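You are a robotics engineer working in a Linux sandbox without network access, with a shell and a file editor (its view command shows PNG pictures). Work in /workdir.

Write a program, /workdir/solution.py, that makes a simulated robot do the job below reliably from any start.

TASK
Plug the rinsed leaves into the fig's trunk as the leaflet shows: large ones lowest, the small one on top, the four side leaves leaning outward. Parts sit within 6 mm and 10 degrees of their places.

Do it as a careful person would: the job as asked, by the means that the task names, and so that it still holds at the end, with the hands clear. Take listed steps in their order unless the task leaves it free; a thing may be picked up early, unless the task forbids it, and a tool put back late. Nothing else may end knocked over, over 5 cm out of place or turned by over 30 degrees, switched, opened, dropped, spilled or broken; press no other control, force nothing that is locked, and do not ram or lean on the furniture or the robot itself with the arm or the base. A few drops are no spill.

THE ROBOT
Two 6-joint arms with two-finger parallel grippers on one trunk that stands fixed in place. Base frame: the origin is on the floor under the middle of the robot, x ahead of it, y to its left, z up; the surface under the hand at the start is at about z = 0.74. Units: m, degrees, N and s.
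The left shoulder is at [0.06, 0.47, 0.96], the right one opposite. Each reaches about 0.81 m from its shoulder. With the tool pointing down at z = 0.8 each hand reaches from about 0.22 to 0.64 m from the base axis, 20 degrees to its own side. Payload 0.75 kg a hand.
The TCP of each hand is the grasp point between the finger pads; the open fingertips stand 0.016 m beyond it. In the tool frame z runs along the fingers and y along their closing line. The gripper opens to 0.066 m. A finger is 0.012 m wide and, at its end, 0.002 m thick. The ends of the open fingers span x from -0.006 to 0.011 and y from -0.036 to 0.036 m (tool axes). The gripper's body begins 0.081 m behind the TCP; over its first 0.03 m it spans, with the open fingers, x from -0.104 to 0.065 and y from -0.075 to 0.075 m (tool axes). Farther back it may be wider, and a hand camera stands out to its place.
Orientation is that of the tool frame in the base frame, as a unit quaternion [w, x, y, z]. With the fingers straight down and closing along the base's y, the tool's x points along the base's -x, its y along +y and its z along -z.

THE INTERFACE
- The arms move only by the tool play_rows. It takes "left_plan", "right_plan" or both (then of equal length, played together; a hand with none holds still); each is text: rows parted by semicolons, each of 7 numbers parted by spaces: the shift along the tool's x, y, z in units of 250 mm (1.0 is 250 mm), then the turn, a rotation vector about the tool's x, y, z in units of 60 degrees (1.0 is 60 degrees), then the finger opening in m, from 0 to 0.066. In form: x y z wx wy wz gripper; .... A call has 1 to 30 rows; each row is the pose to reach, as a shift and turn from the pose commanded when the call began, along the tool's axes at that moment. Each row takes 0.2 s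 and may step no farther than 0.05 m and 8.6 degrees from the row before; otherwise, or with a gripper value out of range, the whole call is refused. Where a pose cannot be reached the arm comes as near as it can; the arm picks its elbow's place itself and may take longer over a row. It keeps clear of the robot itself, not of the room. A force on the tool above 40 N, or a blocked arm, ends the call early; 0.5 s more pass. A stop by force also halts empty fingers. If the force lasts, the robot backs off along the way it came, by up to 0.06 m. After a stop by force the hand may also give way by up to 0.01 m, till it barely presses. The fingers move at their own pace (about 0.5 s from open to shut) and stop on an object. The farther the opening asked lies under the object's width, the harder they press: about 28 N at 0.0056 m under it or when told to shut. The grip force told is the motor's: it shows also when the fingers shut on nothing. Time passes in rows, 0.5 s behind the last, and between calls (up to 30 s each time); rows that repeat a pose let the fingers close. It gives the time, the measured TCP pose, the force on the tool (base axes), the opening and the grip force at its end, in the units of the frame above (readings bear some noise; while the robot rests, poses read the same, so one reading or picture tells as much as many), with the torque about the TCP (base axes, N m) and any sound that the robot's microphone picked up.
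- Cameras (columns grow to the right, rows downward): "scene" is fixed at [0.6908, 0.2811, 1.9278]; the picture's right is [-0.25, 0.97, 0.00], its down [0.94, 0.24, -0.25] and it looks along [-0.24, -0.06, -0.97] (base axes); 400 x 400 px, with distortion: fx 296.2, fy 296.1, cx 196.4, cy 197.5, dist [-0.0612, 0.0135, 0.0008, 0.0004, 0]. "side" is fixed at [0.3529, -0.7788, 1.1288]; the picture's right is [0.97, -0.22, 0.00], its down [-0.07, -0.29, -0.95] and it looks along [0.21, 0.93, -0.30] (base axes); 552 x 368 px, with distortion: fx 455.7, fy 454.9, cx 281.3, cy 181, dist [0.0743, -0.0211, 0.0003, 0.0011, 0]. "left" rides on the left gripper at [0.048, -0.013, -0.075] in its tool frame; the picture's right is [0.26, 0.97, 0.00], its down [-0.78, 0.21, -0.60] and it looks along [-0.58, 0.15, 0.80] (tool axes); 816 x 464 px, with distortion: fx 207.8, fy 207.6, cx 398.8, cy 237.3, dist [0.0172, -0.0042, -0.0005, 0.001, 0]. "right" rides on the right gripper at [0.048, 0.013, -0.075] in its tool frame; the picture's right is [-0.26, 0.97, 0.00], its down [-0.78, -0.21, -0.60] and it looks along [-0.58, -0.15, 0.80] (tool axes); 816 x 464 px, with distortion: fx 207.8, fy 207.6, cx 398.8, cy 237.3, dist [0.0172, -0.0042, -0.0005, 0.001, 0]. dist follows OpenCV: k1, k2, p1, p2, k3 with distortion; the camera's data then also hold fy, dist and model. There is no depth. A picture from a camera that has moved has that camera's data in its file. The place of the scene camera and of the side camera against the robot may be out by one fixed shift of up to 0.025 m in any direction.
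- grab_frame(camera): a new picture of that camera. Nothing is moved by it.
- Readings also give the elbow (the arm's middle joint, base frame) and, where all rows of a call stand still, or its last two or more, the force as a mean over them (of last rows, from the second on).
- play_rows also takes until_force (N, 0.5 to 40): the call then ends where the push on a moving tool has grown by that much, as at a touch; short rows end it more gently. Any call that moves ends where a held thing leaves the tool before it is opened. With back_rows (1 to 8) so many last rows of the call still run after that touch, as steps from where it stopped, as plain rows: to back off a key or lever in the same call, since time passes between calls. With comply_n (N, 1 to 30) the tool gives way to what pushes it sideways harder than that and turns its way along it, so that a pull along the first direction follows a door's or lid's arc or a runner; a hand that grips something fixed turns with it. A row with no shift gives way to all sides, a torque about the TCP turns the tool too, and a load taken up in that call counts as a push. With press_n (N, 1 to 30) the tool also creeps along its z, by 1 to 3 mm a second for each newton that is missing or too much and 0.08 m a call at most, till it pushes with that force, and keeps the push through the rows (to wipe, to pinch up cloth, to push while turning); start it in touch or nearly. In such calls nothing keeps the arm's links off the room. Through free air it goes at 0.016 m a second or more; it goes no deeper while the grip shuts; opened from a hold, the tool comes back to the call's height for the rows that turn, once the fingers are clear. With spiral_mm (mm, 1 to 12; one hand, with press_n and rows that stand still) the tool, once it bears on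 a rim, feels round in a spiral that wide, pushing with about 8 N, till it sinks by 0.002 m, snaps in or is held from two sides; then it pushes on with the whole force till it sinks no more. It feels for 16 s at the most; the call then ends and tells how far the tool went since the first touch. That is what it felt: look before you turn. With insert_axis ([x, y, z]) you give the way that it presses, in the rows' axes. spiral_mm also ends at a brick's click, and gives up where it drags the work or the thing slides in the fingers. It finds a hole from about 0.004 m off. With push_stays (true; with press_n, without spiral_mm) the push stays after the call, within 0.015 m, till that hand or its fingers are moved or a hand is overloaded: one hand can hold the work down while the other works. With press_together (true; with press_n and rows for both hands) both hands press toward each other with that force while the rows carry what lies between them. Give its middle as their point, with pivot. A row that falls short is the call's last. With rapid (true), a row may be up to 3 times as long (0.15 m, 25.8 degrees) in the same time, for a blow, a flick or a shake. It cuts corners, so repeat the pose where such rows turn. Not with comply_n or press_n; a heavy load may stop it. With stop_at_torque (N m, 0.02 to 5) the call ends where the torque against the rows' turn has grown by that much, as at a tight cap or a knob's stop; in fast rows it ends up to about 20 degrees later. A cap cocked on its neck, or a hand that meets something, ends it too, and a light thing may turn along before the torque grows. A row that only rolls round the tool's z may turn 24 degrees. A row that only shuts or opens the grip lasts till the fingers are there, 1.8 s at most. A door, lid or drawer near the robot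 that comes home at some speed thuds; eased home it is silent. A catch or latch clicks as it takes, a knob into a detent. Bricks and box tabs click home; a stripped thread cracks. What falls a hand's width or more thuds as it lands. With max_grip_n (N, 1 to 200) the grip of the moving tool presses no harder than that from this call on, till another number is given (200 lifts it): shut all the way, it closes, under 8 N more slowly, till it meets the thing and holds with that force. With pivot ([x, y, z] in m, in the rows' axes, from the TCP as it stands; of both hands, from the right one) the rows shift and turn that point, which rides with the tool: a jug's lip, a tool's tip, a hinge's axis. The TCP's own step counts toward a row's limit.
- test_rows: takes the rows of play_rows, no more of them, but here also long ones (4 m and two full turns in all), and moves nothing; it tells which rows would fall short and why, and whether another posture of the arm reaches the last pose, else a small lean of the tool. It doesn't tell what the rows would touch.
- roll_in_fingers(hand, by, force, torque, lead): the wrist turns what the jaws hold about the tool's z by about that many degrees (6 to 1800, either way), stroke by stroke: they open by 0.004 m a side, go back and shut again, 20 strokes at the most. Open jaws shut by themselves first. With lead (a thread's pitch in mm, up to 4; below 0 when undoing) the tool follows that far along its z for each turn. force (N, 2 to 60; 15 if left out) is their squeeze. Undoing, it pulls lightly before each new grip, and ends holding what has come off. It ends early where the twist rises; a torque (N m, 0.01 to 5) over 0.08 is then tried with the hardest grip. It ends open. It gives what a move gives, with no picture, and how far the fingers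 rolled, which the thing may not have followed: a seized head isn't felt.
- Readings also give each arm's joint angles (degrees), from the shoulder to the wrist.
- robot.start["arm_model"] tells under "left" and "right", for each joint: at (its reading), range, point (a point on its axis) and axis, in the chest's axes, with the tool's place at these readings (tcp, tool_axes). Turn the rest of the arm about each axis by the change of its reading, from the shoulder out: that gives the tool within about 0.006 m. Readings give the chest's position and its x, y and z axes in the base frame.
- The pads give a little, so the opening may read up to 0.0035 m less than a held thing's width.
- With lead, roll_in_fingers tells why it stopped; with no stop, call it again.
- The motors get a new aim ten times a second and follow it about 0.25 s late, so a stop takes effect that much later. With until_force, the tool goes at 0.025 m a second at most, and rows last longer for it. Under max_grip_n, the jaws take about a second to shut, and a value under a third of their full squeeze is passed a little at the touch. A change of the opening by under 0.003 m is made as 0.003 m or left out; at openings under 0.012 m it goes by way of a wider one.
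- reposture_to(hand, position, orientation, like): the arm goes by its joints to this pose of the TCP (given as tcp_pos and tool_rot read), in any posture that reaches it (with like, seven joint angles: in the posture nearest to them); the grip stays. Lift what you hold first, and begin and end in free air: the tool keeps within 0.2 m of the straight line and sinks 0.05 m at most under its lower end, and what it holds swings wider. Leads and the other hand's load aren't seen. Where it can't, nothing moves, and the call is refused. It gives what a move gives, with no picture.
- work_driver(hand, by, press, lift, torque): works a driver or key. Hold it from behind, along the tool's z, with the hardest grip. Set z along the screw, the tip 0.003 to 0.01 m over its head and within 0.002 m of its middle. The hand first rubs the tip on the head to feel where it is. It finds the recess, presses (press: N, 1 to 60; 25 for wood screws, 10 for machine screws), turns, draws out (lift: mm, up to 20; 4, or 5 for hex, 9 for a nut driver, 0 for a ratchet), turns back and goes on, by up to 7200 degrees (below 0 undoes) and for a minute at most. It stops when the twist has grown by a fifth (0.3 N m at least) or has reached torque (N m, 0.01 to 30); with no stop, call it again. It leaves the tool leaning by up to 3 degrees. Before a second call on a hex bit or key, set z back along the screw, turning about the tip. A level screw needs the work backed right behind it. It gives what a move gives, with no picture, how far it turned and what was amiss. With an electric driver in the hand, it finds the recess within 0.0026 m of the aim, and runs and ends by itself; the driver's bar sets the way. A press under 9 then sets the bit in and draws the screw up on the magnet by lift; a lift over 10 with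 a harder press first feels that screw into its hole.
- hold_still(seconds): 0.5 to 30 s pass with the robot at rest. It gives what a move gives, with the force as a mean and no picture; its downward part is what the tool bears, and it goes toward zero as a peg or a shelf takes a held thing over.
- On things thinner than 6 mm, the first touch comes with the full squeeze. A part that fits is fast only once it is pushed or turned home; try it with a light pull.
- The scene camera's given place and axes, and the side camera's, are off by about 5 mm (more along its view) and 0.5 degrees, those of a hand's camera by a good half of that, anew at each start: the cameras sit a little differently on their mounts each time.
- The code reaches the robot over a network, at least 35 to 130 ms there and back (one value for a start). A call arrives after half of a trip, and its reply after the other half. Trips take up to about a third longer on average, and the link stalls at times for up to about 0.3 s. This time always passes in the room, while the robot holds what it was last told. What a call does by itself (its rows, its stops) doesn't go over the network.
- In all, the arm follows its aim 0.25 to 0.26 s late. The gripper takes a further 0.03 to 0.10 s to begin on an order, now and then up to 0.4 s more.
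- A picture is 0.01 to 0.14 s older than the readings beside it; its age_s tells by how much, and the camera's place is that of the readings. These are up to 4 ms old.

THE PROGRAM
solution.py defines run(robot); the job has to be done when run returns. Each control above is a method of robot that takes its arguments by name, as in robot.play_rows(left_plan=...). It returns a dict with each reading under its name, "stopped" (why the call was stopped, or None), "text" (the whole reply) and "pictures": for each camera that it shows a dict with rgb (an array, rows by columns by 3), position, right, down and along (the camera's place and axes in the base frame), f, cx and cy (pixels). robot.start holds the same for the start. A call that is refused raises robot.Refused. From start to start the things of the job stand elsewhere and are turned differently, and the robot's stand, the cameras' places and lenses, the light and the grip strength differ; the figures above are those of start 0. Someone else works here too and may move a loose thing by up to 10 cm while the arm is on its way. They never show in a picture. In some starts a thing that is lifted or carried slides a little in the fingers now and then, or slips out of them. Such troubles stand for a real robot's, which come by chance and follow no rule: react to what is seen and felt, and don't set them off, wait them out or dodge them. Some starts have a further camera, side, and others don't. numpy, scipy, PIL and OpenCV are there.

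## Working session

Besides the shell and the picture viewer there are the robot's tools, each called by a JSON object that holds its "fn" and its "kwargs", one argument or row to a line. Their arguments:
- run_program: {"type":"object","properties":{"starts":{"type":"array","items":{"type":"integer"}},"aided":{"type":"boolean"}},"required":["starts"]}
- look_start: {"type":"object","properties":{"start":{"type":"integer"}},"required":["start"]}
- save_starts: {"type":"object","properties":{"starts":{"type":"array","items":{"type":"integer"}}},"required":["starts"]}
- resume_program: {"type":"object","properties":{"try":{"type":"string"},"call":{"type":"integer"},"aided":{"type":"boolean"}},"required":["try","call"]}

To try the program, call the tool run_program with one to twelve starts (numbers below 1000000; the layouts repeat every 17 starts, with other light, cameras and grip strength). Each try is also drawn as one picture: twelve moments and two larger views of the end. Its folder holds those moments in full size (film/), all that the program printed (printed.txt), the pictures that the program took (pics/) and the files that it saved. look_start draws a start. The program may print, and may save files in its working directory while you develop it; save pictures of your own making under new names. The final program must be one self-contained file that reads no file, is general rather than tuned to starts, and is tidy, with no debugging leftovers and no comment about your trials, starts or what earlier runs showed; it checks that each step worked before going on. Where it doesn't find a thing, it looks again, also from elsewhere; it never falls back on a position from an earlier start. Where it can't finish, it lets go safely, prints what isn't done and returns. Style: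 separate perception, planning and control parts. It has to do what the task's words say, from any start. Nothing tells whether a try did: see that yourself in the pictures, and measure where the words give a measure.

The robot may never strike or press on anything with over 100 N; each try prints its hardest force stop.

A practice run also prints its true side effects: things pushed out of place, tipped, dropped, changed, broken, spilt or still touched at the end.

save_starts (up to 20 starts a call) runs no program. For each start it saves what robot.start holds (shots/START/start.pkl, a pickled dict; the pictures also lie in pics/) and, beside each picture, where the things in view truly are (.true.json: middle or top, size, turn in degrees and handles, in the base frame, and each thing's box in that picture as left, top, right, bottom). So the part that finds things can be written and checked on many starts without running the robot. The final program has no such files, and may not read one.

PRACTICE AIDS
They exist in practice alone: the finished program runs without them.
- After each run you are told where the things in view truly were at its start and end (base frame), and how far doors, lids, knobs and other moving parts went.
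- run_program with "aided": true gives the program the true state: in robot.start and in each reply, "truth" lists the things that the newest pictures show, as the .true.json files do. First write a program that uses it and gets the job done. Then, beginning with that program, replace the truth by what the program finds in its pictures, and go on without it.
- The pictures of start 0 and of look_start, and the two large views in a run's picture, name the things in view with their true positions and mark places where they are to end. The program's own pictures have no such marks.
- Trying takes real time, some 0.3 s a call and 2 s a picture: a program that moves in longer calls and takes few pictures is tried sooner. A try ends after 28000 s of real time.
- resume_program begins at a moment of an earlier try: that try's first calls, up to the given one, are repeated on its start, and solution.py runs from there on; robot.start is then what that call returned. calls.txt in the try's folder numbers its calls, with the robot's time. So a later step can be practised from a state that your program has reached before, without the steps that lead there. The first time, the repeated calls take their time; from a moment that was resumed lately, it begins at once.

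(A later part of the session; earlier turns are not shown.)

```bash
cd /workdir; cat src/g_work.py
```

```text
# ==================================================================== control: the job

class Worker:
    """Does the job step by step, and checks each step with the cameras and the fingers."""

    MOST_STEPS, MOST_TRIES = 50, 12  # in all, and for one thing

    def __init__(self, robot):
        self.robot, self.world = robot, World()
        self.arms, self.mounts = {}, {}
        self.tries = collections.Counter()  # for each thing
        self.setbacks = 0  # failed steps in a row in which no leaf was taken up or lost
        for name, camera in self.world.cameras.items():
            T = Picture(robot.start["pictures"][name]).pose
            if name in HANDS:
                self.arms[name] = Arm(robot, name, self.world, self.arms)
                self.mounts[name] = inv(tool_pose(robot.start, name)) @ T
                self.world.place(camera, self.world.hands[name], self.mounts[name], spread(3, 0.4))
            else:
                self.world.place(camera, None, T, spread(15, 0.6))

    # ---------------------------------------------------------------- looking

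    def picture(self, name):
        picture = Picture(self.robot.grab_frame(camera=name)["pictures"][name])
        if name in HANDS:
            self.arms[name].sharpen(picture.pose @ inv(self.mounts[name]), 0.2 * DEG)
            for body in (self.world.hands[name], *self.world.riders(self.world.hands[name])):
                self.world.loosen(body, spread(0.2, 0.15))
        return picture

    def look(self, name, *bodies, **terms):
        """Corrects the estimates of the bodies by a new picture. Returns those that it showed."""
        picture = self.picture(name)
        return [body for body in bodies if self.world.fit(name, picture, body, **terms)]

    def watch(self, names, *bodies, **terms):
        """Looks at the bodies with these cameras; each must show in one of them, and the first must show something."""
        hands, seen = self.world.hands, []
        for name in names:
            others = [hands[other] for other in names if other != name and self.world.pot not in bodies]
            if not (seen := seen + self.look(name, *bodies, *others, **terms)):
                break
        for body in bodies:
            if body not in seen:
                raise Trouble(f"the {body.name} is not where it was expected")

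    def view(self, name, points, nearest, **wishes):
        """Brings an empty hand to where its camera sees these points. Returns whether there is such a place."""
        world, arm = self.world, self.arms[name]
        if world.riders(arm.hand) or (T := plan_view(world, name, points, nearest, **wishes)) is None:
            return False
        if path := Room(world, name, WIDE).route(arm.q, arm.posture(T)):
            arm.follow(path, 30 * MM, WIDE)
        return bool(path)

    def check_hold(self, leaf):
        """Looks how a leaf sits in the fingers, since it may have slid on the way."""
        name = self.world.holder(leaf)
        if self.world.fit(name, picture := self.picture(name), leaf, 0.55) is False or not self.arms[name].holds():
            self.world.seek_in_hand(name, picture, leaf)

    def set_up(self):
        """Finds out from its own fingers how each camera sits, and brings the hands out of the way."""
        for name, arm in self.arms.items():
            for opening in (WIDE, NARROW):
                arm.grip(opening)
                self.look(name, arm.hand, least=0.5)
        waiting = list(HANDS)
        for shift in np.array([[0, 0, 0], [0, 0, 0], [0, 0, 50], [40, 0, 0], [40, 0, 80]]) * MM:
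            for name in list(waiting):
                with contextlib.suppress(Trouble):
                    self.arms[name].reposture(pose(shift) @ rest_pose(name))
                    waiting.remove(name)
        if waiting:
            raise Trouble(f"the {waiting[0]} arm cannot take up its working posture")

    def survey(self):
        """Checks that the pot and the blocks are where they were, and seeks them where they are not."""
        world, picture = self.world, self.picture("scene")
        bodies = [world.pot] + [block for block in world.blocks if block not in world.lost or world.riders(block)]
        missing = [body for body in bodies if body in world.lost or world.fit("scene", picture, body, 0.55) is False]
        if missing and any([self.rest(name) for name in HANDS]):
            picture = self.picture("scene")
        for body in missing:
            if body not in world.lost and world.fit("scene", picture, body, 0.55):
                continue
            needed = body is world.pot or world.riders(body)
            if not world.seek("scene", picture, body, [[0.5, 0]], [0.27, 0.5]) and needed:
                self.search(body)
        if np.isinf(world.limit):
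            world.limit = max(body.pose[0, 3] for body in bodies) + 0.13
            middle = np.mean([block.pose[1, 3] for block in world.blocks])
            for leaf in world.leaves:
                leaf.hand = "left" if leaf.parent.pose[1, 3] > middle else "right"

    def search(self, body, spots=()):
        """Seeks a lost thing with the hand cameras: first at these spots, then all over the table."""
        world, fallen = self.world, body in self.world.leaves
        for x, y, *_ in [*spots, *itertools.product((0.45, 0.28, 0.6), (0, 0.2, -0.2, 0.38, -0.38))]:
            spot = np.array([x, y, TABLE + 15 * MM])
            for name in HANDS if y > 0 else HANDS[::-1]:
                if self.view(name, corners(spot, [40 * MM, 40 * MM, 0]), 0.19 if fallen else 0.36, pitches=(45, 85)):
                    picture = self.picture(name)
                    centres, reach = (world.greenery(name, picture)[1][:4], 0.04) if fallen else ([spot], 0.13)
                    if world.seek(name, picture, body, centres, [reach, reach]):
                        return
                    self.rest(name)
                    break
        raise Trouble(f"the {body.name} is nowhere to be seen")

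    def find_fallen(self, leaf):
        """Finds a fallen leaf roughly from above, and then exactly with a hand camera that sees it from the side."""
        world, picture = self.world, self.picture("scene")
        world.lose(leaf)
        spots = world.greenery("scene", picture)[1]
        if world.seek("scene", picture, leaf, spots[:12], [0.04, 0.04]):
            rough, points = leaf.pose, apply(leaf.pose, np.r_[[-UP * PEG], midrib_of(leaf.size, [0, 0.5, 1])[0] * MM])
            world.lose(leaf)
            for name in (HANDS if rough[1, 3] > 0 else HANDS[::-1]) * 2:
                if self.view(name, points, 0.18, pitches=(35, 85), across=unit(points[-1] - points[0])):
                    if world.seek(name, self.picture(name), leaf, [points[2]], [0.03, 0.03], [rough]):
                        return
                    self.rest(name)
        self.search(leaf, spots[:3])

    # ---------------------------------------------------------------- moving

    def travel(self, name, T, opening=None):
        """Moves a hand through free air; the other hand makes way if it has to."""
        arm, other = self.arms[name], other_hand(name)
        goal = arm.posture(T)
        for last_try in (False, True):
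            room = Room(self.world, name, opening)
            path = room.route(arm.q, goal) if room.clearance(goal) > (MM if last_try else 12 * MM) else None
            if path:
                return arm.follow(path, 30 * MM, opening)
            if not last_try and not self.world.riders(self.world.hands[other]):
                self.rest(other)
        raise Trouble(f"there is no free way for the {name} arm")

    def rest(self, name):
        """Brings a hand out of the way. Returns whether it had to move."""
        arm = self.arms[name]
        if np.less(gap(arm.hand.pose, rest_pose(name)), (40 * MM, 15 * DEG)).all():
            return False
        path = Room(self.world, name).route(arm.q, arm.posture(rest_pose(name)))
        if not path:
            raise Trouble(f"there is no free way back for the {name} arm")
        arm.follow(path, 30 * MM)
        return True

    def take(self, name, body, G, opening, cameras, landmark):
        """Brings the fingers round a body at the grip G, guided by pictures of a landmark, and shuts them."""
        arm = self.arms[name]
        self.travel(name, backed(body.pose @ G, STANDOFF), opening)
        for way in (35 * MM, 16 * MM, 0):
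            self.watch(cameras, landmark, least=0.5 if way > 20 * MM else 0.4, afar=way > 20 * MM)
            arm.glide(backed(body.pose @ G, way))
            arm.settle(backed(body.pose @ G, way), PAD, spread(2, 2.5))
        for _ in range(3):
            self.watch(cameras, landmark, least=0.3)
            if not arm.settle(body.pose @ G, PAD, spread(1.3, 1.8)):
                break
        arm.grip(0)
        if not arm.holds():
            self.let_go(name, opening)
            if body in self.world.leaves and not self.world.holder(body) and not self.look(name, body, least=0.5):
                self.world.lose(body)
            raise Trouble(f"the {name} hand missed the {body.name}")
        self.world.place(body, arm.hand, inv(arm.hand.pose) @ body.pose, spread(1.5, 3))

    def let_go(self, name, opening):
        """Opens the fingers and draws the hand back; it also rises where that leaves it more room."""
        arm = self.arms[name]
        start = arm.hand.pose
        arm.grip(opening)
        arm.glide(backed(start, 25 * MM), 6 * MM)
        room, ends = Room(self.world, name), [raised(backed(start, STANDOFF), rise * MM) for rise in (0, 16, 32)]
        arm.glide(max(ends, key=lambda T: min(room.least([T]), arm.hand.ease([T]), 15 * MM)))

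    def withdraw(self, name):
        """Gets a hand out of wherever a failed step has left it."""
        world, arm = self.world, self.arms[name]
        for leaf in world.riders(arm.hand):
            if not arm.holds(0.8 * MM):
                world.lose(leaf)
        if not world.riders(arm.hand) and arm.asked < NARROW:
            arm.grip(NARROW)
        room, T = Room(world, name), arm.hand.pose
        if room.least([T]) < 15 * MM:
            ways = [[backed(T, way * MM) for way in (8, 20, 35, 60)], [raised(T, way * MM) for way in (8, 20, 30, 45)],
                    [raised(T, 20 * MM), *(backed(raised(T, 30 * MM), way * MM) for way in (0, 20, 60))]]
            ways = [way for way in ways if arm.hand.ease(way) > 0]
            for goal in max(ways, key=lambda way: sum(min(room.least([T]), 10 * MM) for T in way), default=[])[1::2]:
                arm.glide(goal, 6 * MM, free=False)
        with contextlib.suppress(Trouble):
            self.rest(name)
        if gap(arm.hand.pose, rest_pose(name))[0] < 0.1:
            arm.reposture(rest_pose(name))

    def recover(self):
        """Brings both hands clear after a failed step, and trusts the arms' readings less than before."""
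        for hand in self.world.hands.values():
            self.world.loosen(hand.parent, World.JOINT_ERROR)
        for name in sorted(HANDS, key=lambda name: len(self.world.riders(self.world.hands[name]))) * 2:
            with contextlib.suppress(Trouble):
                self.withdraw(name)

    # ---------------------------------------------------------------- the steps of the job

    def carry_pot(self, holds, goal):
        """Takes the pot by its top socket, and carries it just clear of the table to the goal."""
        world, pot = self.world, self.world.pot
        _, (_, name, G) = plan_carrying(world, holds, goal)
        arm = self.arms[name]
        self.rest(other_hand(name))
        self.take(name, pot, G, AJAR, [name], pot)
        world.mark_home()
        try:
            arm.skim(goal @ inv(pot.local))
        finally:
            world.stand(pot, pot.pose, 6, 4)
            self.let_go(name, AJAR)
        self.watch([name], pot, least=0.5)

    def bring_pot_near(self, waiting):
        """Carries the pot, if need be, to where the arms reach the sockets of these leaves, or of the first few."""
        world, pot = self.world, self.world.pot
        for leaves in (waiting[:count] for count in range(len(waiting), 0, -1)):
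            if (present := workability(world, leaves, pot.pose)) > 0.4:
                return
            holds = pot_holds(world)
            merit, goal = plan_workplace(world, leaves, holds)
            if merit > (0.5 if leaves[1:] else max(present, 0)):
                return self.carry_pot(holds, goal)

    def draw(self, leaf, G):
        """Draws a leaf out of its block with this grip."""
        world, name, arm, block, hole = self.world, leaf.hand, self.arms[leaf.hand], leaf.parent, leaf.local
        self.take(name, leaf, G, NARROW + 4 * MM, [name], block)
        start = arm.hand.pose
        arm.glide(raised(start, PEG + 15 * MM), 5 * MM)
        picture = self.picture(name)
        world.fit(name, picture, leaf)
        if world.fit(name, picture, block) is False and arm.holds():
            arm.glide(start, 4 * MM, free=False)
            world.place(leaf, block, hole, spread(0, 0))
            world.stand(block, block.pose, 8, 8)
            self.let_go(name, NARROW + 4 * MM)
            raise Trouble(f"the {leaf.name} did not come out of its hole")

    def pick_up(self, leaf):
        """Picks a leaf up from wherever it lies, with either hand; one that lies badly is shoved elsewhere first."""
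        world = self.world
        if not leaf.parent:
            self.find_fallen(leaf)
        merit, option = plan_picking(world, leaf)
        if not leaf.parent and (merit < 0.1 or self.setbacks >= 3) and (shove := plan_shoving(world, leaf))[0] > 0:
            return self.shove(leaf, *shove[1][1:])
        if merit <= 0:
            raise Trouble(f"the {leaf.name} lies out of reach")
        _, name, G, plugger = option
        self.take(name, leaf, G, NARROW + 4 * MM, [name], leaf)
        leaf.hand = plugger
        self.arms[name].glide(raised(self.arms[name].hand.pose, 50 * MM), 6 * MM)
        world.loosen(leaf, spread(2, 8))
        self.check_hold(leaf)

    def shove(self, leaf, name, T, way):
        """Shoves a leaf along the table with the fingertips."""
        arm = self.arms[name]
        self.travel(name, raised(T, STANDOFF), NARROW)
        self.look(name, leaf, least=0.5)
        self.world.lose(leaf)
        arm.glide(T, 6 * MM, free=False)
        arm.glide(pose(way) @ T, 5 * MM, free=False)
        arm.glide(raised(pose(way) @ T, STANDOFF))
        self.rest(name)

    def lay_down(self, leaf):
        """Lays a leaf on the table, or lets go of it where it is if there is no way there."""
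        world, name = self.world, self.world.holder(leaf)
        with contextlib.suppress(Trouble):
            merit, T = plan_laying(world, leaf)
            if merit > 0:
                self.travel(name, raised(T, STANDOFF))
                self.arms[name].glide(T)
        world.place(leaf, None, leaf.pose, spread(10, 20))
        with contextlib.suppress(Trouble):
            self.arms[name].grip(AJAR)

    def hand_over(self, leaf, grips):
        """Passes a leaf to the other hand, which takes it with one of these grips unless it has slid on the way."""
        taker = other_hand(giver := self.world.holder(leaf))
        if not grips:
            self.lay_down(leaf)
            raise Trouble(f"the grip on the {leaf.name} left no room for the other hand")
        merit, option = plan_meeting(self.world, leaf, giver, grips)
        if merit <= 0:
            raise Trouble(f"there is no room to pass the {leaf.name} from hand to hand")
        self.travel(giver, option[0] @ inv(leaf.local))
        self.check_hold(leaf)
        if gap(option[0], leaf.pose)[1] > 20 * DEG or not sharing(leaf, [option[1]]):
            return
        self.take(taker, leaf, option[1], NARROW + 2 * MM, [taker, giver], leaf)
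        self.let_go(giver, NARROW + 4 * MM)
        self.watch([taker, giver], leaf)

    def regrip(self, leaf, seats):
        """Passes a leaf to and fro until the hand that is to plug it in has a grip that serves. Returns the seat."""
        world, pot = self.world, self.world.pot
        for _ in range(8):
            if world.holder(leaf) != leaf.hand:
                wanted = [(merit, G) for merit, G in plugging_grips(leaf.size) if sharing(leaf, [G])]
                merit, option = plan_plugging(world, leaf, seats, pot.pose, wanted, []) if wanted else (0, None)
                self.hand_over(leaf, [option[2]] if merit > 0 else sharing(leaf, [G for _, G in DRAWING_GRIPS]))
                continue
            seat = max(seats, key=lambda seat: grip_merit(world, leaf, seat))
            if grip_merit(world, leaf, seat) > 0.2:
                return seat
            self.hand_over(leaf, sharing(leaf, PEG_GRIPS[0]) or sharing(leaf, PEG_GRIPS[1]))
        raise Trouble(f"no grip on the {leaf.name} serves for plugging it in")

    def line_up(self, leaf, seat):
        """Carries a leaf over its socket and has the other hand watch. Returns the cameras that see the socket."""
        world, pot, name, helper = self.world, self.world.pot, leaf.hand, other_hand(leaf.hand)
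        planned = leaf.local
        self.travel(name, plugging_poses(pot.pose @ seat @ inv(planned))[0])
        for way, rise in ((25 * MM, 12 * MM), (0, 8 * MM)):
            self.watch([name], pot, least=0.5, afar=way > 0)
            self.check_hold(leaf)
            if np.greater(gap(planned, leaf.local), (3 * MM, 6 * DEG)).any() and grip_merit(world, leaf, seat) <= 0:
                raise Trouble(f"the {leaf.name} has slid in the fingers")
            self.arms[name].glide(backed(raised(pot.pose @ seat @ inv(leaf.local), PEG + rise), way))
        mouth = apply(pot.pose @ seat, corners([0, 0, 4 * MM], [3 * MM, 3 * MM, 10 * MM]))
        across = unit(mouth.mean(0) - world.cameras[name].pose[:3, 3])
        helped = any(self.view(helper, mouth, nearest, across=across) for nearest in (0.12, 0.12, 0.18, 0.18, 0.24))
        return [name, helper] if helped else [name]

    def enter(self, leaf, seat, cameras):
        """Dips the peg into the socket and pushes it home; after misses it aims off against them, and in a spiral."""
        world, pot, arm = self.world, self.world.pot, self.arms[leaf.hand]

        def tip():
            return apply(inv(pot.pose @ seat) @ leaf.pose, -UP * PEG)

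        bias = np.zeros(3)
        for misses in range(9):
            spiral = rot(UP * misses * 137 * DEG) @ AHEAD * max(misses - 2, 0) ** 0.5 * MM
            for _ in range(3):
                self.watch(cameras, pot, leaf)
                point = apply(leaf.local, -UP * PEG)
                aim = pot.pose @ seat @ pose(bias + spiral + UP * PEG) @ inv(leaf.local)
                poised = arm.dipped(arm.posture(aim), point, -np.clip(tip()[2], 3 * MM, 4.5 * MM))
                if not arm.settle(arm.hand.links(poised)[0], point, spread([0.75, 0.75, 2.5], 3)):
                    break
            arm.follow([arm.dipped(arm.q, point, tip()[2] + 7 * MM)], 3 * MM, free=False)
            world.loosen(pot, spread([1, 1, 0.1], 0.4))
            world.loosen(leaf, spread(0.4, 1.5))
            self.watch(cameras, pot, leaf)
            bias = np.clip(0.7 * bias - 0.5 * (tip() - spiral), -1.5 * MM, 1.5 * MM) * [1, 1, 0]
            if tip()[2] < -1.5 * MM and length(tip()[:2]) < 2.5 * MM:
                self.push_home(leaf, seat)
                world.loosen(pot, spread([1, 1, 0.1], 1))
                for name in cameras:
                    self.look(name, pot, leaf)
                if tip()[2] < -0.4 * PEG and length(tip()[:2]) < 5 * MM:
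                    return
            arm.follow([arm.dipped(arm.q, point, tip()[2] - 5 * MM)], 5 * MM, free=False)
        raise Trouble(f"the peg of the {leaf.name} does not find its socket")

    def push_home(self, leaf, seat):
        """Pushes a peg down into its socket, harder if it does not go all the way."""
        arm, goal = self.arms[leaf.hand], self.world.pot.pose @ seat @ inv(leaf.local)
        for push in (3, 8, 14):
            arm.glide(raised(goal, -push * MM), 3 * MM, free=False)
            if arm.hand.pose[2, 3] < goal[2, 3] + 1.2 * MM:
                break
        arm.glide(arm.hand.pose)

    def release(self, leaf, seat, cameras):
        """Lets go of a leaf that is in its socket, and looks how it sits."""
        world, pot = self.world, self.world.pot
        world.place(leaf, pot, seat, spread([0.4, 0.4, 3], 3))
        world.stand(pot, pot.pose, 2, 2)
        self.let_go(leaf.hand, NARROW)
        if not [name for name in cameras if leaf in self.look(name, pot, leaf, least=0.5)]:
            self.inspect([leaf])

    def inspect(self, leaves):
        """Looks at leaves on the trunk from up to three places each; one that shows from none of them has fallen."""
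        world, pot = self.world, self.world.pot
        for leaf in leaves:
            points = apply(leaf.pose, leaf.shape.cloud[::40])
            for name in (leaf.hand, other_hand(leaf.hand), leaf.hand):
                if self.view(name, points, 0.18) and leaf in self.look(name, pot, leaf, least=0.5):
                    break
            else:
                if not self.look("scene", leaf, least=0.5):
                    world.lose(leaf)

    def plant(self, leaf):
        """Does what is still needed to get a leaf into its socket."""
        world, pot = self.world, self.world.pot
        if leaf.parent is pot:
            seat = world.seat_of(leaf)
            merit, option = plan_plugging(world, leaf, [seat], pot.pose, away=[])
            if merit <= 0:
                raise Trouble(f"the {leaf.name} sits badly and is out of reach")
            self.take(leaf.hand, leaf, option[2], NARROW, [leaf.hand], pot)
            self.push_home(leaf, seat)
            return self.release(leaf, seat, [leaf.hand])
        if not leaf.parent:
            return self.pick_up(leaf)
        waiting = [leaf] + [other for other in self.pending() if other is not leaf and other.parent is not pot]
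        self.bring_pot_near(waiting)
        merit, seats = plan_seats(world, [other for other in waiting if other.size == leaf.size], pot.pose)
        seats = seats[:1] if seats[1:] and merit > 0.2 else free_seats(world, leaf.size)
        if leaf.parent in world.blocks:
            merit, option = plan_drawing(world, leaf, pot.pose, seats)
            if merit <= 0:
                return self.pick_up(leaf)
            self.draw(leaf, option[1])
        seat = self.regrip(leaf, seats)
        cameras = self.line_up(leaf, seat)
        self.enter(leaf, seat, cameras)
        self.release(leaf, seat, cameras)

    def push_pot(self, name, T, way):
        """Pushes the pot along the table, cradled between the tips of the open fingers."""
        world, pot, arm = self.world, self.world.pot, self.arms[name]
        held = inv(pot.pose) @ T
        self.rest(other_hand(name))
        self.travel(name, backed(T, STANDOFF), WIDE)
        for distance in (30 * MM, 8 * MM):
            self.watch([name], pot, least=0.5, afar=distance > 20 * MM)
            arm.glide(backed(pot.pose @ held, distance))
        start = arm.hand.pose
        try:
            arm.glide(pose(way) @ pot.pose @ held, 5 * MM, free=False)
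        finally:
            world.stand(pot, pose(arm.hand.pose[:3, 3] - start[:3, 3] - unit(way) * 8 * MM) @ pot.pose, 6, 8)
        arm.glide(backed(arm.hand.pose, STANDOFF))
        self.watch([name], pot, least=0.5)

    def put_pot_back(self):
        """Pushes the pot toward its first place; it is carried where it has to be turned as well."""
        world = self.world
        if astray(world.pot.pose, world.home())[1] < 15 * DEG and (push := plan_push(world)):
            return self.push_pot(*push)
        holds = pot_holds(world)
        merit, goal = plan_workplace(world, [], holds)
        if merit <= 0:
            raise Trouble("the pot can be neither pushed nor carried back")
        self.carry_pot(holds, goal)

    def undone(self):
        return [leaf for leaf in self.world.leaves if not self.world.is_seated(leaf)]

    def pending(self):
        return [leaf for leaf in self.undone() if self.tries[leaf] < self.MOST_TRIES]

    def pot_is_back(self):
        return np.less(astray(self.world.pot.pose, self.world.home()), (40 * MM, 22 * DEG)).all()

    def advance(self):
        """Does the next step of the job. Returns whether nothing was left to do."""
        world = self.world
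        self.survey()
        held = world.held()
        if held and (held not in self.pending() or self.setbacks >= 3):
            self.lay_down(held)
            self.recover()
        elif self.pending():
            leaf = held or self.pending()[0]
            self.tries[leaf] += 1
            self.plant(leaf)
        elif not self.pot_is_back() and self.tries[world.pot] < self.MOST_TRIES:
            self.tries[world.pot] += 1
            self.put_pot_back()
        else:
            for name in HANDS:
                self.rest(name)
            seen = self.look("scene", *world.riders(world.pot), least=0.5)
            self.inspect([leaf for leaf in world.riders(world.pot) if leaf not in seen or leaf in self.undone()])
            return not self.pending()
        return False

    def leave(self):
        """Lays down whatever is still in a hand, and brings the hands clear."""
        for leaf in filter(self.world.holder, self.world.leaves):
            self.lay_down(leaf)
        self.recover()

    def work(self):
        self.set_up()
        for _ in range(self.MOST_STEPS):
            held = self.world.held()
            try:
                if self.advance():
                    return
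                self.setbacks = 0
            except (Trouble, ValueError) as trouble:
                print(f"Trying again: {trouble}.")
                self.recover()
                self.setbacks = self.setbacks + 1 if self.world.held() is held else 0


def run(robot):
    worker = Worker(robot)
    try:
        worker.work()
    except Trouble as trouble:
        print(f"Giving up: {trouble}.")
    finally:
        worker.leave()
        for leaf in worker.undone():
            print(f"Not done: the {leaf.name} is not plugged in.")
        if not worker.pot_is_back():
            print("Not done: the pot is not back at its place.")
```

```bash
cd /workdir; cat src/f_arm.py; cat dev/show.py; cat tmp/s12.py; cat dev/tail.py
```

```text
# ==================================================================== control: the arms

def tool_pose(reply, name):
    w, x, y, z = reply[name + "_tool_rot"]
    return pose(reply[name + "_tcp_pos"], Rotation.from_quat([x, y, z, w]).as_matrix())


class Arm:
    """Drives one arm along joint paths, aiming past each goal by as much as weight and friction hold it back."""

    FRICTION = np.array([0.11, 0.74, 0.38, 0.15, 0.18, 0.2]) * DEG
    SAG = np.array([0, 2.2, 1.65, 4.6, 1.5, 0]) * DEG  # per metre of lever
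    JITTER = np.array([0.1, 0.16, 0.17, 0.22, 0.19, 0.25]) * DEG

    def __init__(self, robot, name, world, arms):
        self.robot, self.name, self.world, self.arms = robot, name, world, arms
        self.hand, self.chain = world.hands[name], Chain(name)
        self.read(robot.start)
        self.aim, self.asked = self.q, self.opening
        self.leads = np.array([-self.FRICTION, self.FRICTION])

    def read(self, reply):
        self.q, self.opening = np.delete(reply[self.name + "_joint angles"], 2) * DEG, reply[self.name + "_width"]
        self.sharpen(tool_pose(reply, self.name), 0.04 * DEG)

    def sharpen(self, T, doubt):
        """Corrects the joints' readings, which are off by about doubt, by a reading of the tool's pose."""
        weight = 1 / spread(0.1, 0.06)
        J, rest = self.chain.jacobian(self.q) * weight[:, None], step_of(inv(self.chain.tool(self.q)) @ T)
        self.q = self.q + np.linalg.solve(J.T @ J + np.eye(6) / doubt ** 2, J.T @ (rest * weight))
        self.world.note_arm(self.name, self.q, self.opening)

    def call(self, control, **arguments):
        """Calls one of the robot's controls, and reads both arms from its reply."""
        try:
            reply = getattr(self.robot, control)(**arguments)
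        except self.robot.Refused as refusal:
            raise Trouble(f"the {self.name} arm refused a move: {refusal}") from None
        for arm in self.arms.values():
            arm.read(reply)
        return reply

    def play(self, aims, opening=None):
        """Plays one row for each aim of the joints."""
        self.asked = self.asked if opening is None else opening
        for first in range(0, len(aims), 30):
            batch, start = aims[first:first + 30], inv(self.chain.tool(self.aim))
            steps = [step_of(start @ self.chain.tool(q)) / spread(250, 60) for q in batch]
            rows = ";".join(" ".join(f"{value:.6f}" for value in (*step, self.asked)) for step in steps)
            reply = self.call("play_rows", **{self.name + "_plan": rows})
            self.aim = batch[-1]
            if reply["stopped"] or "short" in reply["text"]:
                for name, arm in self.arms.items():
                    if arm is self or name + " hand" in str(reply["stopped"]):
                        arm.aim = arm.q
                raise Trouble(f"the {self.name} arm was stopped: {reply['stopped'] or 'it fell short'}")

    def reposture(self, T):
        q = self.chain.joints(T)
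        x, y, z, w = Rotation.from_matrix(T[:3, :3]).as_quat().tolist()
        self.call("reposture_to", hand=self.name, position=T[:3, 3].tolist(), orientation=[w, x, y, z],
                  like=np.insert(q / DEG, 2, 0).tolist())
        self.aim = q

    def sag(self, q):
        T, axes, points = self.chain.links(q)
        return self.SAG * np.cross(axes, backed(T, 0.1)[:3, 3] - points)[:, 2]

    def follow(self, path, pace, opening=None, free=True):
        """Moves through postures by at most pace a row. A move through free air refines the friction estimates."""
        last, way, aims = self.q, np.zeros(6), [self.aim]
        for q in path:
            way = np.where(np.abs(q - last) > 0.03 * DEG, np.sign(q - last), way)
            lead = self.leads.mean(0) + way * (self.leads[1] - self.leads[0]) / 2
            first, goal = last + lead + self.sag(last), q + lead + self.sag(q)
            aims += self.rows(aims[-1], first, 30 * MM) + self.rows(first, goal, pace)
            last = q
        self.play(aims[1:] + aims[-1:] * 2, opening)
        if free:
            if np.greater(gap(self.chain.tool(last), self.chain.tool(self.q)), (18 * MM, 4 * DEG)).any():
                raise Trouble(f"the {self.name} arm is being held back")
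            lag = np.clip(last - self.q, -0.6 * DEG, 0.6 * DEG) * (way != 0)
            usual = np.array([-self.FRICTION, self.FRICTION])
            self.leads = np.clip(self.leads + lag * np.where([way < 0, way > 0], 0.25, 0.15), usual - DEG, usual + DEG)

    def rows(self, start, goal, pace):
        """Aims from start to goal, so many that no row is longer than pace or turns by much."""
        samples = [self.chain.tool(q) for q in np.linspace(start, goal, 6)]
        shift, turn = 5 * np.max([gap(A, B) for A, B in zip(samples, samples[1:])], 0)
        count = int(np.ceil(max(shift / pace, turn / min(7.5 * DEG, pace / MM * 0.3 * DEG + DEG)) - 1e-3))
        return list(np.linspace(start, goal, count + 1)[1:])

    def posture(self, T):
        if self.chain.leeway(q := self.hand.joints(T)) < -4 * DEG:
            raise Trouble(f"the {self.name} arm cannot reach that far")
        return q

    def glide(self, T, pace=10 * MM, opening=None, free=True):
        """Moves the hand along a straight line."""
        start = self.hand.pose
        count = int(max(np.divide(gap(start, T), (25 * MM, 8 * DEG)))) + 1
        path = [self.posture(between(start, T, (k + 1) / count)) for k in range(count)]
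        if np.abs(np.diff([self.q, *path], axis=0)).max() > 60 * DEG:
            raise Trouble(f"the {self.name} wrist would have to turn over")
        self.follow(path, pace, opening, free)

    def settle(self, T, point, tolerance, tries=8):
        """Trims a point of the hand, and its axes, with as few joints as will do. Returns whether it had to."""
        for attempt in range(tries):
            now = self.hand.pose
            turn = np.kron(np.eye(2), now[:3, :3]) @ adjoint(pose(-point)) / tolerance[:, None]
            error = turn @ step_of(inv(now) @ T)
            if length(error) < 1:
                return attempt > 0
            J, options = turn @ self.chain.jacobian(self.q), []
            for moving in np.array(list(itertools.product((0, 1), repeat=6))[1:]):
                used = J * moving
                change = np.linalg.solve(used.T @ used + np.eye(6) / (8 * DEG) ** 2, used.T @ error)
                rest = length(error - J @ change)
                options.append((max(rest, 0.8), rest ** 2 + np.sum((used * self.JITTER) ** 2), tuple(change)))
            self.follow([self.q + min(options)[2]], 10 * MM)
        return True

    def skim(self, goal):
        """Moves a heavy thing along the table, pulling upward only so hard that it barely leaves it."""
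        start, pull = self.hand.pose, 14 * MM
        for share in np.linspace(0, 1, 10):
            q = self.posture(raised(between(start, goal, share), pull))
            self.play(self.rows(self.aim, q + self.leads.mean(0) + self.sag(q), 8 * MM))
            pull = np.clip(pull + 1.5 * (start[2, 3] + 2 * MM - self.hand.pose[2, 3]), 10 * MM, 38 * MM)
        self.glide(raised(self.hand.pose, start[2, 3] - self.hand.pose[2, 3] - 2 * MM), 4 * MM, free=False)

    def dipped(self, q, point, way):
        """The posture q after the shoulder alone has lowered a point of the hand by this way."""
        arm = apply(self.hand.links(q)[0], point) - self.chain.shoulder
        return q + np.eye(6)[1] * way / (arm @ rot(UP * self.chain.sign * q[0]) @ AHEAD)

    def holds(self, thinnest=2.5 * MM):
        """Whether the fingers are shut on something; a stem is thicker than the default, a blade is not."""
        return self.asked == 0 and thinnest < self.opening < 14 * MM

    def grip(self, opening):
        self.play([self.aim] * 4, opening)
"""show.py RUN n[,n..] [scale] [half]: overlay of the logged fits"""
exec(open('/workdir/dev/off.py').read())
def load(run):
    r,_,s=str(run).partition(':'); return pickle.load(open(glob.glob('/workdir/runs/%03d_start%s/log.pkl'%(int(r),s or '*'))[0],'rb'))
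def pic_of(e): d=dict(e['pic']); d['rgb']=cv2.imdecode(d['rgb'],1); return Picture(d)
def world_at(e,key='state'):
    W=World(); S=e[key]; by={b.name:b for b in W.bodies}; W.covariance=S['P'].copy(); W.lost={by[k] for k in S['lost']}
    for b,(p,l,er,rd,h) in zip(W.bodies,S['b']):
        b.parent,b.local=by.get(p),l
        if er is not None: b.errors,b.readings=er,rd
        if h: b.hand=h
    for h in HANDS: W.hands[h].shape=hand_shape(round(S['open'][h],4))
    return W,by
if __name__=='__main__' and sys.argv[0].endswith('show.py'):
    L={e['n']:e for e in load(sys.argv[1])['log']}; s=float(sys.argv[3]) if len(sys.argv)>3 else 1.5; hw=int(sys.argv[4]) if len(sys.argv)>4 else 150; ims=[]
    for n in map(int,sys.argv[2].split(',')):
        e=L[n]; p=pic_of(e); sets=[(f[4],(255,0,255) if r else (255,255,0)) for _,r,f,_ in e['fits'] if f]
        if e['name']=='scene': crop=None
        else: crop=(405-hw,max(0,130-hw),405+hw,max(0,130-hw)+int(hw*1.7))
        im=draw(p,sets,None,s,.8) if crop is None else draw(p,sets,None,s,.8)[int(crop[1]*s):int(crop[3]*s),int(crop[0]*s):int(crop[2]*s)]
        cv2.putText(im,f"{n} {e['name']}",(3,14),0,.5,(0,255,255),1); ims.append(im)
    mont(ims,max(1,1400//max(i.shape[1] for i in ims)),'/workdir/tmp/a.png')
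exec(open('/workdir/dev/show.py').read().split("if __name__")[0])
for run,n in (('37:89',184),('35:98',62),('34:84',162)):
    L={e['n']:e for e in load(run)['log']}; e=L[n]
    W,by=world_at(e,'after'); leaf=W.held(); name=W.holder(leaf); W.limit=W.home()[0,3]+.25
    o=W.hands[other_hand(name)]; o.parent.readings=o.joints(rest_pose(other_hand(name))); o.parent.shift(0)
    q=W.hands[name].parent.readings; room=Room(W,name)
    print(run,n,'start',np.round(q/DEG),'clear %.1f'%(room.clearance(q)*1e3),'leeway %.1f'%(room.chain.leeway(q)/DEG))
    for k in range(7):
        m,opt=plan_meeting(W,leaf,name,sharing(leaf,PEG_GRIPS[0])); g=W.hands[name].joints(opt[0]@inv(leaf.local)); t=time.time(); p=room.route(q,g)
        print('  ',np.round(g/DEG),'clear %.1f'%(room.clearance(g)*1e3),p and len(p),'%.1fs'%(time.time()-t))


# ---- development logging
import pickle,time,traceback,re
np.set_printoptions(precision=2,suppress=True,linewidth=220)
U6=np.repeat([1e3,1/DEG],3); LOG=[]; MOVES=[]; ST={'n':0,'calls':0,'t':0}
class Spy:
    def __init__(s,r): s.r=r; s.start=r.start; s.Refused=r.Refused
    def __getattr__(s,k):
        def f(**a):
            rep=getattr(s.r,k)(**a); ST['calls']+=1; ST['t']=rep.get('t',ST['t']); ST['rep']=rep
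            if rep.get('stopped') or 'short' in rep['text']: print('   !!',ST['calls'],rep['stopped'],'|',re.sub(r'\w+_(tool_rot|ft_torque|elbow|grip_force): .*','',rep['text']).replace('\n',' ')[:900])
            return rep
        return f
def _wrap(cls,name,pre=None,post=None):
    f=getattr(cls,name)
    def g(s,*a,**k):
        c=pre(s,*a,**k) if pre else None; r=f(s,*a,**k)
        if post: post(s,c,r,*a,**k)
        return r
    setattr(cls,name,g)
def _pic(s,c,r,name):
    if name in HANDS:
        cam=inv(s.arms[name].chain.tool(s.arms[name].q))@r.pose; dd=step_of(inv(ST.setdefault('m'+name,cam))@cam)*U6
        pass
    ST['n']+=1; d=dict(ST['rep']['pictures'][name]); d['rgb']=cv2.imencode('.png',d['rgb'])[1]
    LOG.append(dict(n=ST['n'],name=name,pic=d,truth=ST['rep'].get('truth'),call=ST['calls'],q={h:a.q for h,a in s.arms.items()},fits=[],state=_state(s.world)))
def _state(W): return dict(P=W.covariance.copy(),lost=[b.name for b in W.lost],b=[(b.parent.name if b.parent else None,b.local.copy(),getattr(b,'errors',None),getattr(b,'readings',None),getattr(b,'hand',None)) for b in W.bodies],open={h:a.opening for h,a in ST['W'].arms.items()})
_wrap(Worker,'picture',post=_pic)
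def _ref(s,c,r,T,cov,st): ST['ref']=ST.get('ref',[])+[(s.count,r[2],r[0],float(r[0]@np.linalg.solve(cov,r[0])),s.project(T@nudge(r[0]))[0],np.sqrt(np.diag(r[1])))]
_wrap(Outline,'refine',post=_ref)
def _fit(s,c,r,name,pic,b,least=.4,afar=False):
    fs=ST.get('ref'); f=fs and fs[0]; w=False
    for g,lead in zip((fs or [])[1:],[x[2] for x in s.doubts(b,afar)]):
        if g[1]>max(f[1]+lead,.6): f=g; w=True
    e=LOG[-1]; e['fits'].append((b.name,r,f,inv(s.cameras[name].pose)@b.pose)); e['after']=_state(s)
    print('   #%d %s sees %s: %s'%(ST['n'],name[0],b.name[:11],r)+(' n%d s%.2f%s m%.0f %s'%(f[0],f[1],' WIDE(%.2f)'%fs[0][1] if w else '',f[3],np.round(f[2]*U6,1)) if f else ''))
_wrap(World,'fit',pre=lambda *a,**k:ST.pop('ref',None),post=_fit)
def _nm(x): return x.name if isinstance(x,Body) else x if isinstance(x,str) else ''
for _n in 'set_up survey carry_pot push_pot draw hand_over line_up enter push_home release inspect search find_fallen shove lay_down check_hold take let_go travel view rest withdraw plant recover pick_up put_pot_back leave'.split():
    if hasattr(Worker,_n): _wrap(Worker,_n,pre=lambda s,*a,_n=_n,**k:print('%s[c%d t%.0f r%.0f cpu%.0f] %s %s'%(' ' if _n in('take','check_hold','let_go','travel','rest','view','withdraw') else '',ST['calls'],ST['t'],time.time()-ST['t0'],time.process_time(),_n,' '.join(filter(None,map(_nm,a)))),flush=True))
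def _fol(s,c,r,path,*a,**k): MOVES.append((s.name,c,path,s.q,s.aim,k.get('free',a[2] if len(a)>2 else True)))
_wrap(Arm,'follow',pre=lambda s,*a,**k:s.q,post=_fol)
def _err(s,T): return np.round(np.r_[(s.hand.pose[:3,3]-T[:3,3])*1e3,gap(s.hand.pose,T)[1]/DEG],1)
_wrap(Arm,'glide',post=lambda s,c,r,T,*a,**k:print('    glide',s.name[0],_err(s,T),'F',np.round(ST['rep'][s.name+'_ft_force'])))
_wrap(Arm,'settle',pre=lambda s,T,*a,**k:(ST['calls'],_err(s,T)),post=lambda s,c,r,T,*a,**k:ST['calls']>c[0] and print('    settle',c[1],'x%d'%(ST['calls']-c[0]),_err(s,T)))
_wrap(Arm,'skim',pre=lambda s,T:ST.__setitem__('sk',(s.hand.pose[2,3],[])),post=lambda s,c,r,T:print('    skim',np.round(ST.pop('sk')[1]).astype(int).T.tolist(),_err(s,T)))
_wrap(Arm,'play',post=lambda s,c,r,*a,**k:'sk' in ST and ST['sk'][1].append(((s.hand.pose[2,3]-ST['sk'][0])*1e3,(s.chain.tool(s.aim-s.sag(s.q))[2,3]-s.chain.tool(s.q)[2,3])*1e3)))
_wrap(Arm,'grip',post=lambda s,c,r,o:print('    grip',s.name[0],o,'->',s.opening))
def _watch(s,c,r,names,*bs,**k):
    W=s.world
    for b in bs:
        if b in W.leaves:
            if W.pot in bs:
                seat=min(SEATS[b.size],key=lambda T:gap(W.pot.pose@T,b.pose)[1]); print('    in seat',np.round(step_of(inv(W.pot.pose@seat)@b.pose)*U6,1),'tip',np.round(apply(inv(W.pot.pose@seat)@b.pose,-UP*PEG)*1e3,1),'pot tilt %.1f'%(np.arccos(min(1,W.pot.pose[2,2]))/DEG))
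            elif b.parent in W.hands.values():
                G=inv(b.local); print('    held az %.0f pitch %.0f roll %.0f pad'%(bearing(G[:3,2])/DEG,-np.arcsin(G[2,2])/DEG,np.arcsin(G[2,1])/DEG),np.round(apply(G,PAD)*1e3,1))
_wrap(Worker,'watch',post=_watch)
def _tip(s,leaf,seat,cameras): print('    TIP',np.round(apply(inv(s.world.pot.pose@seat)@leaf.pose,-UP*PEG)*1e3,1))
_wrap(Worker,'release',pre=_tip)
def _restore(w,path,n):
    e=[e for e in pickle.load(open(path,'rb'))['log'] if e['n']==n][0]; S=e['after']; W=w.world; by={b.name:b for b in W.bodies}
    W.covariance=S['P']; W.lost={by[k] for k in S['lost']}
    for b,(p,l,er,rd,h) in zip(W.bodies,S['b']):
        b.parent,b.local=by.get(p),l
        if er is not None: b.errors,b.readings=er,rd
        if h: b.hand=h
    for a in w.arms.values(): a.read(w.robot.start)
import builtins
_OUT=open('trace.txt','w'); _SUM=[]
def print(*a,**k):
    t=' '.join(map(str,a)); _OUT.write(t+'\n'); _OUT.flush()
    if not t.startswith((' ','[')): builtins.print(('#%d '%ST['n'])+t[:600])
def run(robot):
    ST['t0']=time.time(); w=ST['W']=Worker(Spy(robot))
    try: (globals().get('trial') or Worker.work)(w); w.leave()
    except Trouble as e: print('TROUBLE',e,[f.name for f in traceback.extract_tb(e.__traceback__) if f.name!='g'])
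    except Exception: traceback.print_exc(file=__import__('sys').stdout)
    print('undone',[l.name for l in w.undone()],'back',w.pot_is_back(),np.round(np.array(astray(w.world.pot.pose,w.world.home()))/[MM,DEG]),'END calls',ST['calls'],'pics',ST['n'],'t',ST['t'],'real',round(time.time()-ST['t0']),'cpu',round(time.process_time()))
    pickle.dump(dict(log=LOG,moves=MOVES),open('log.pkl','wb'))
```

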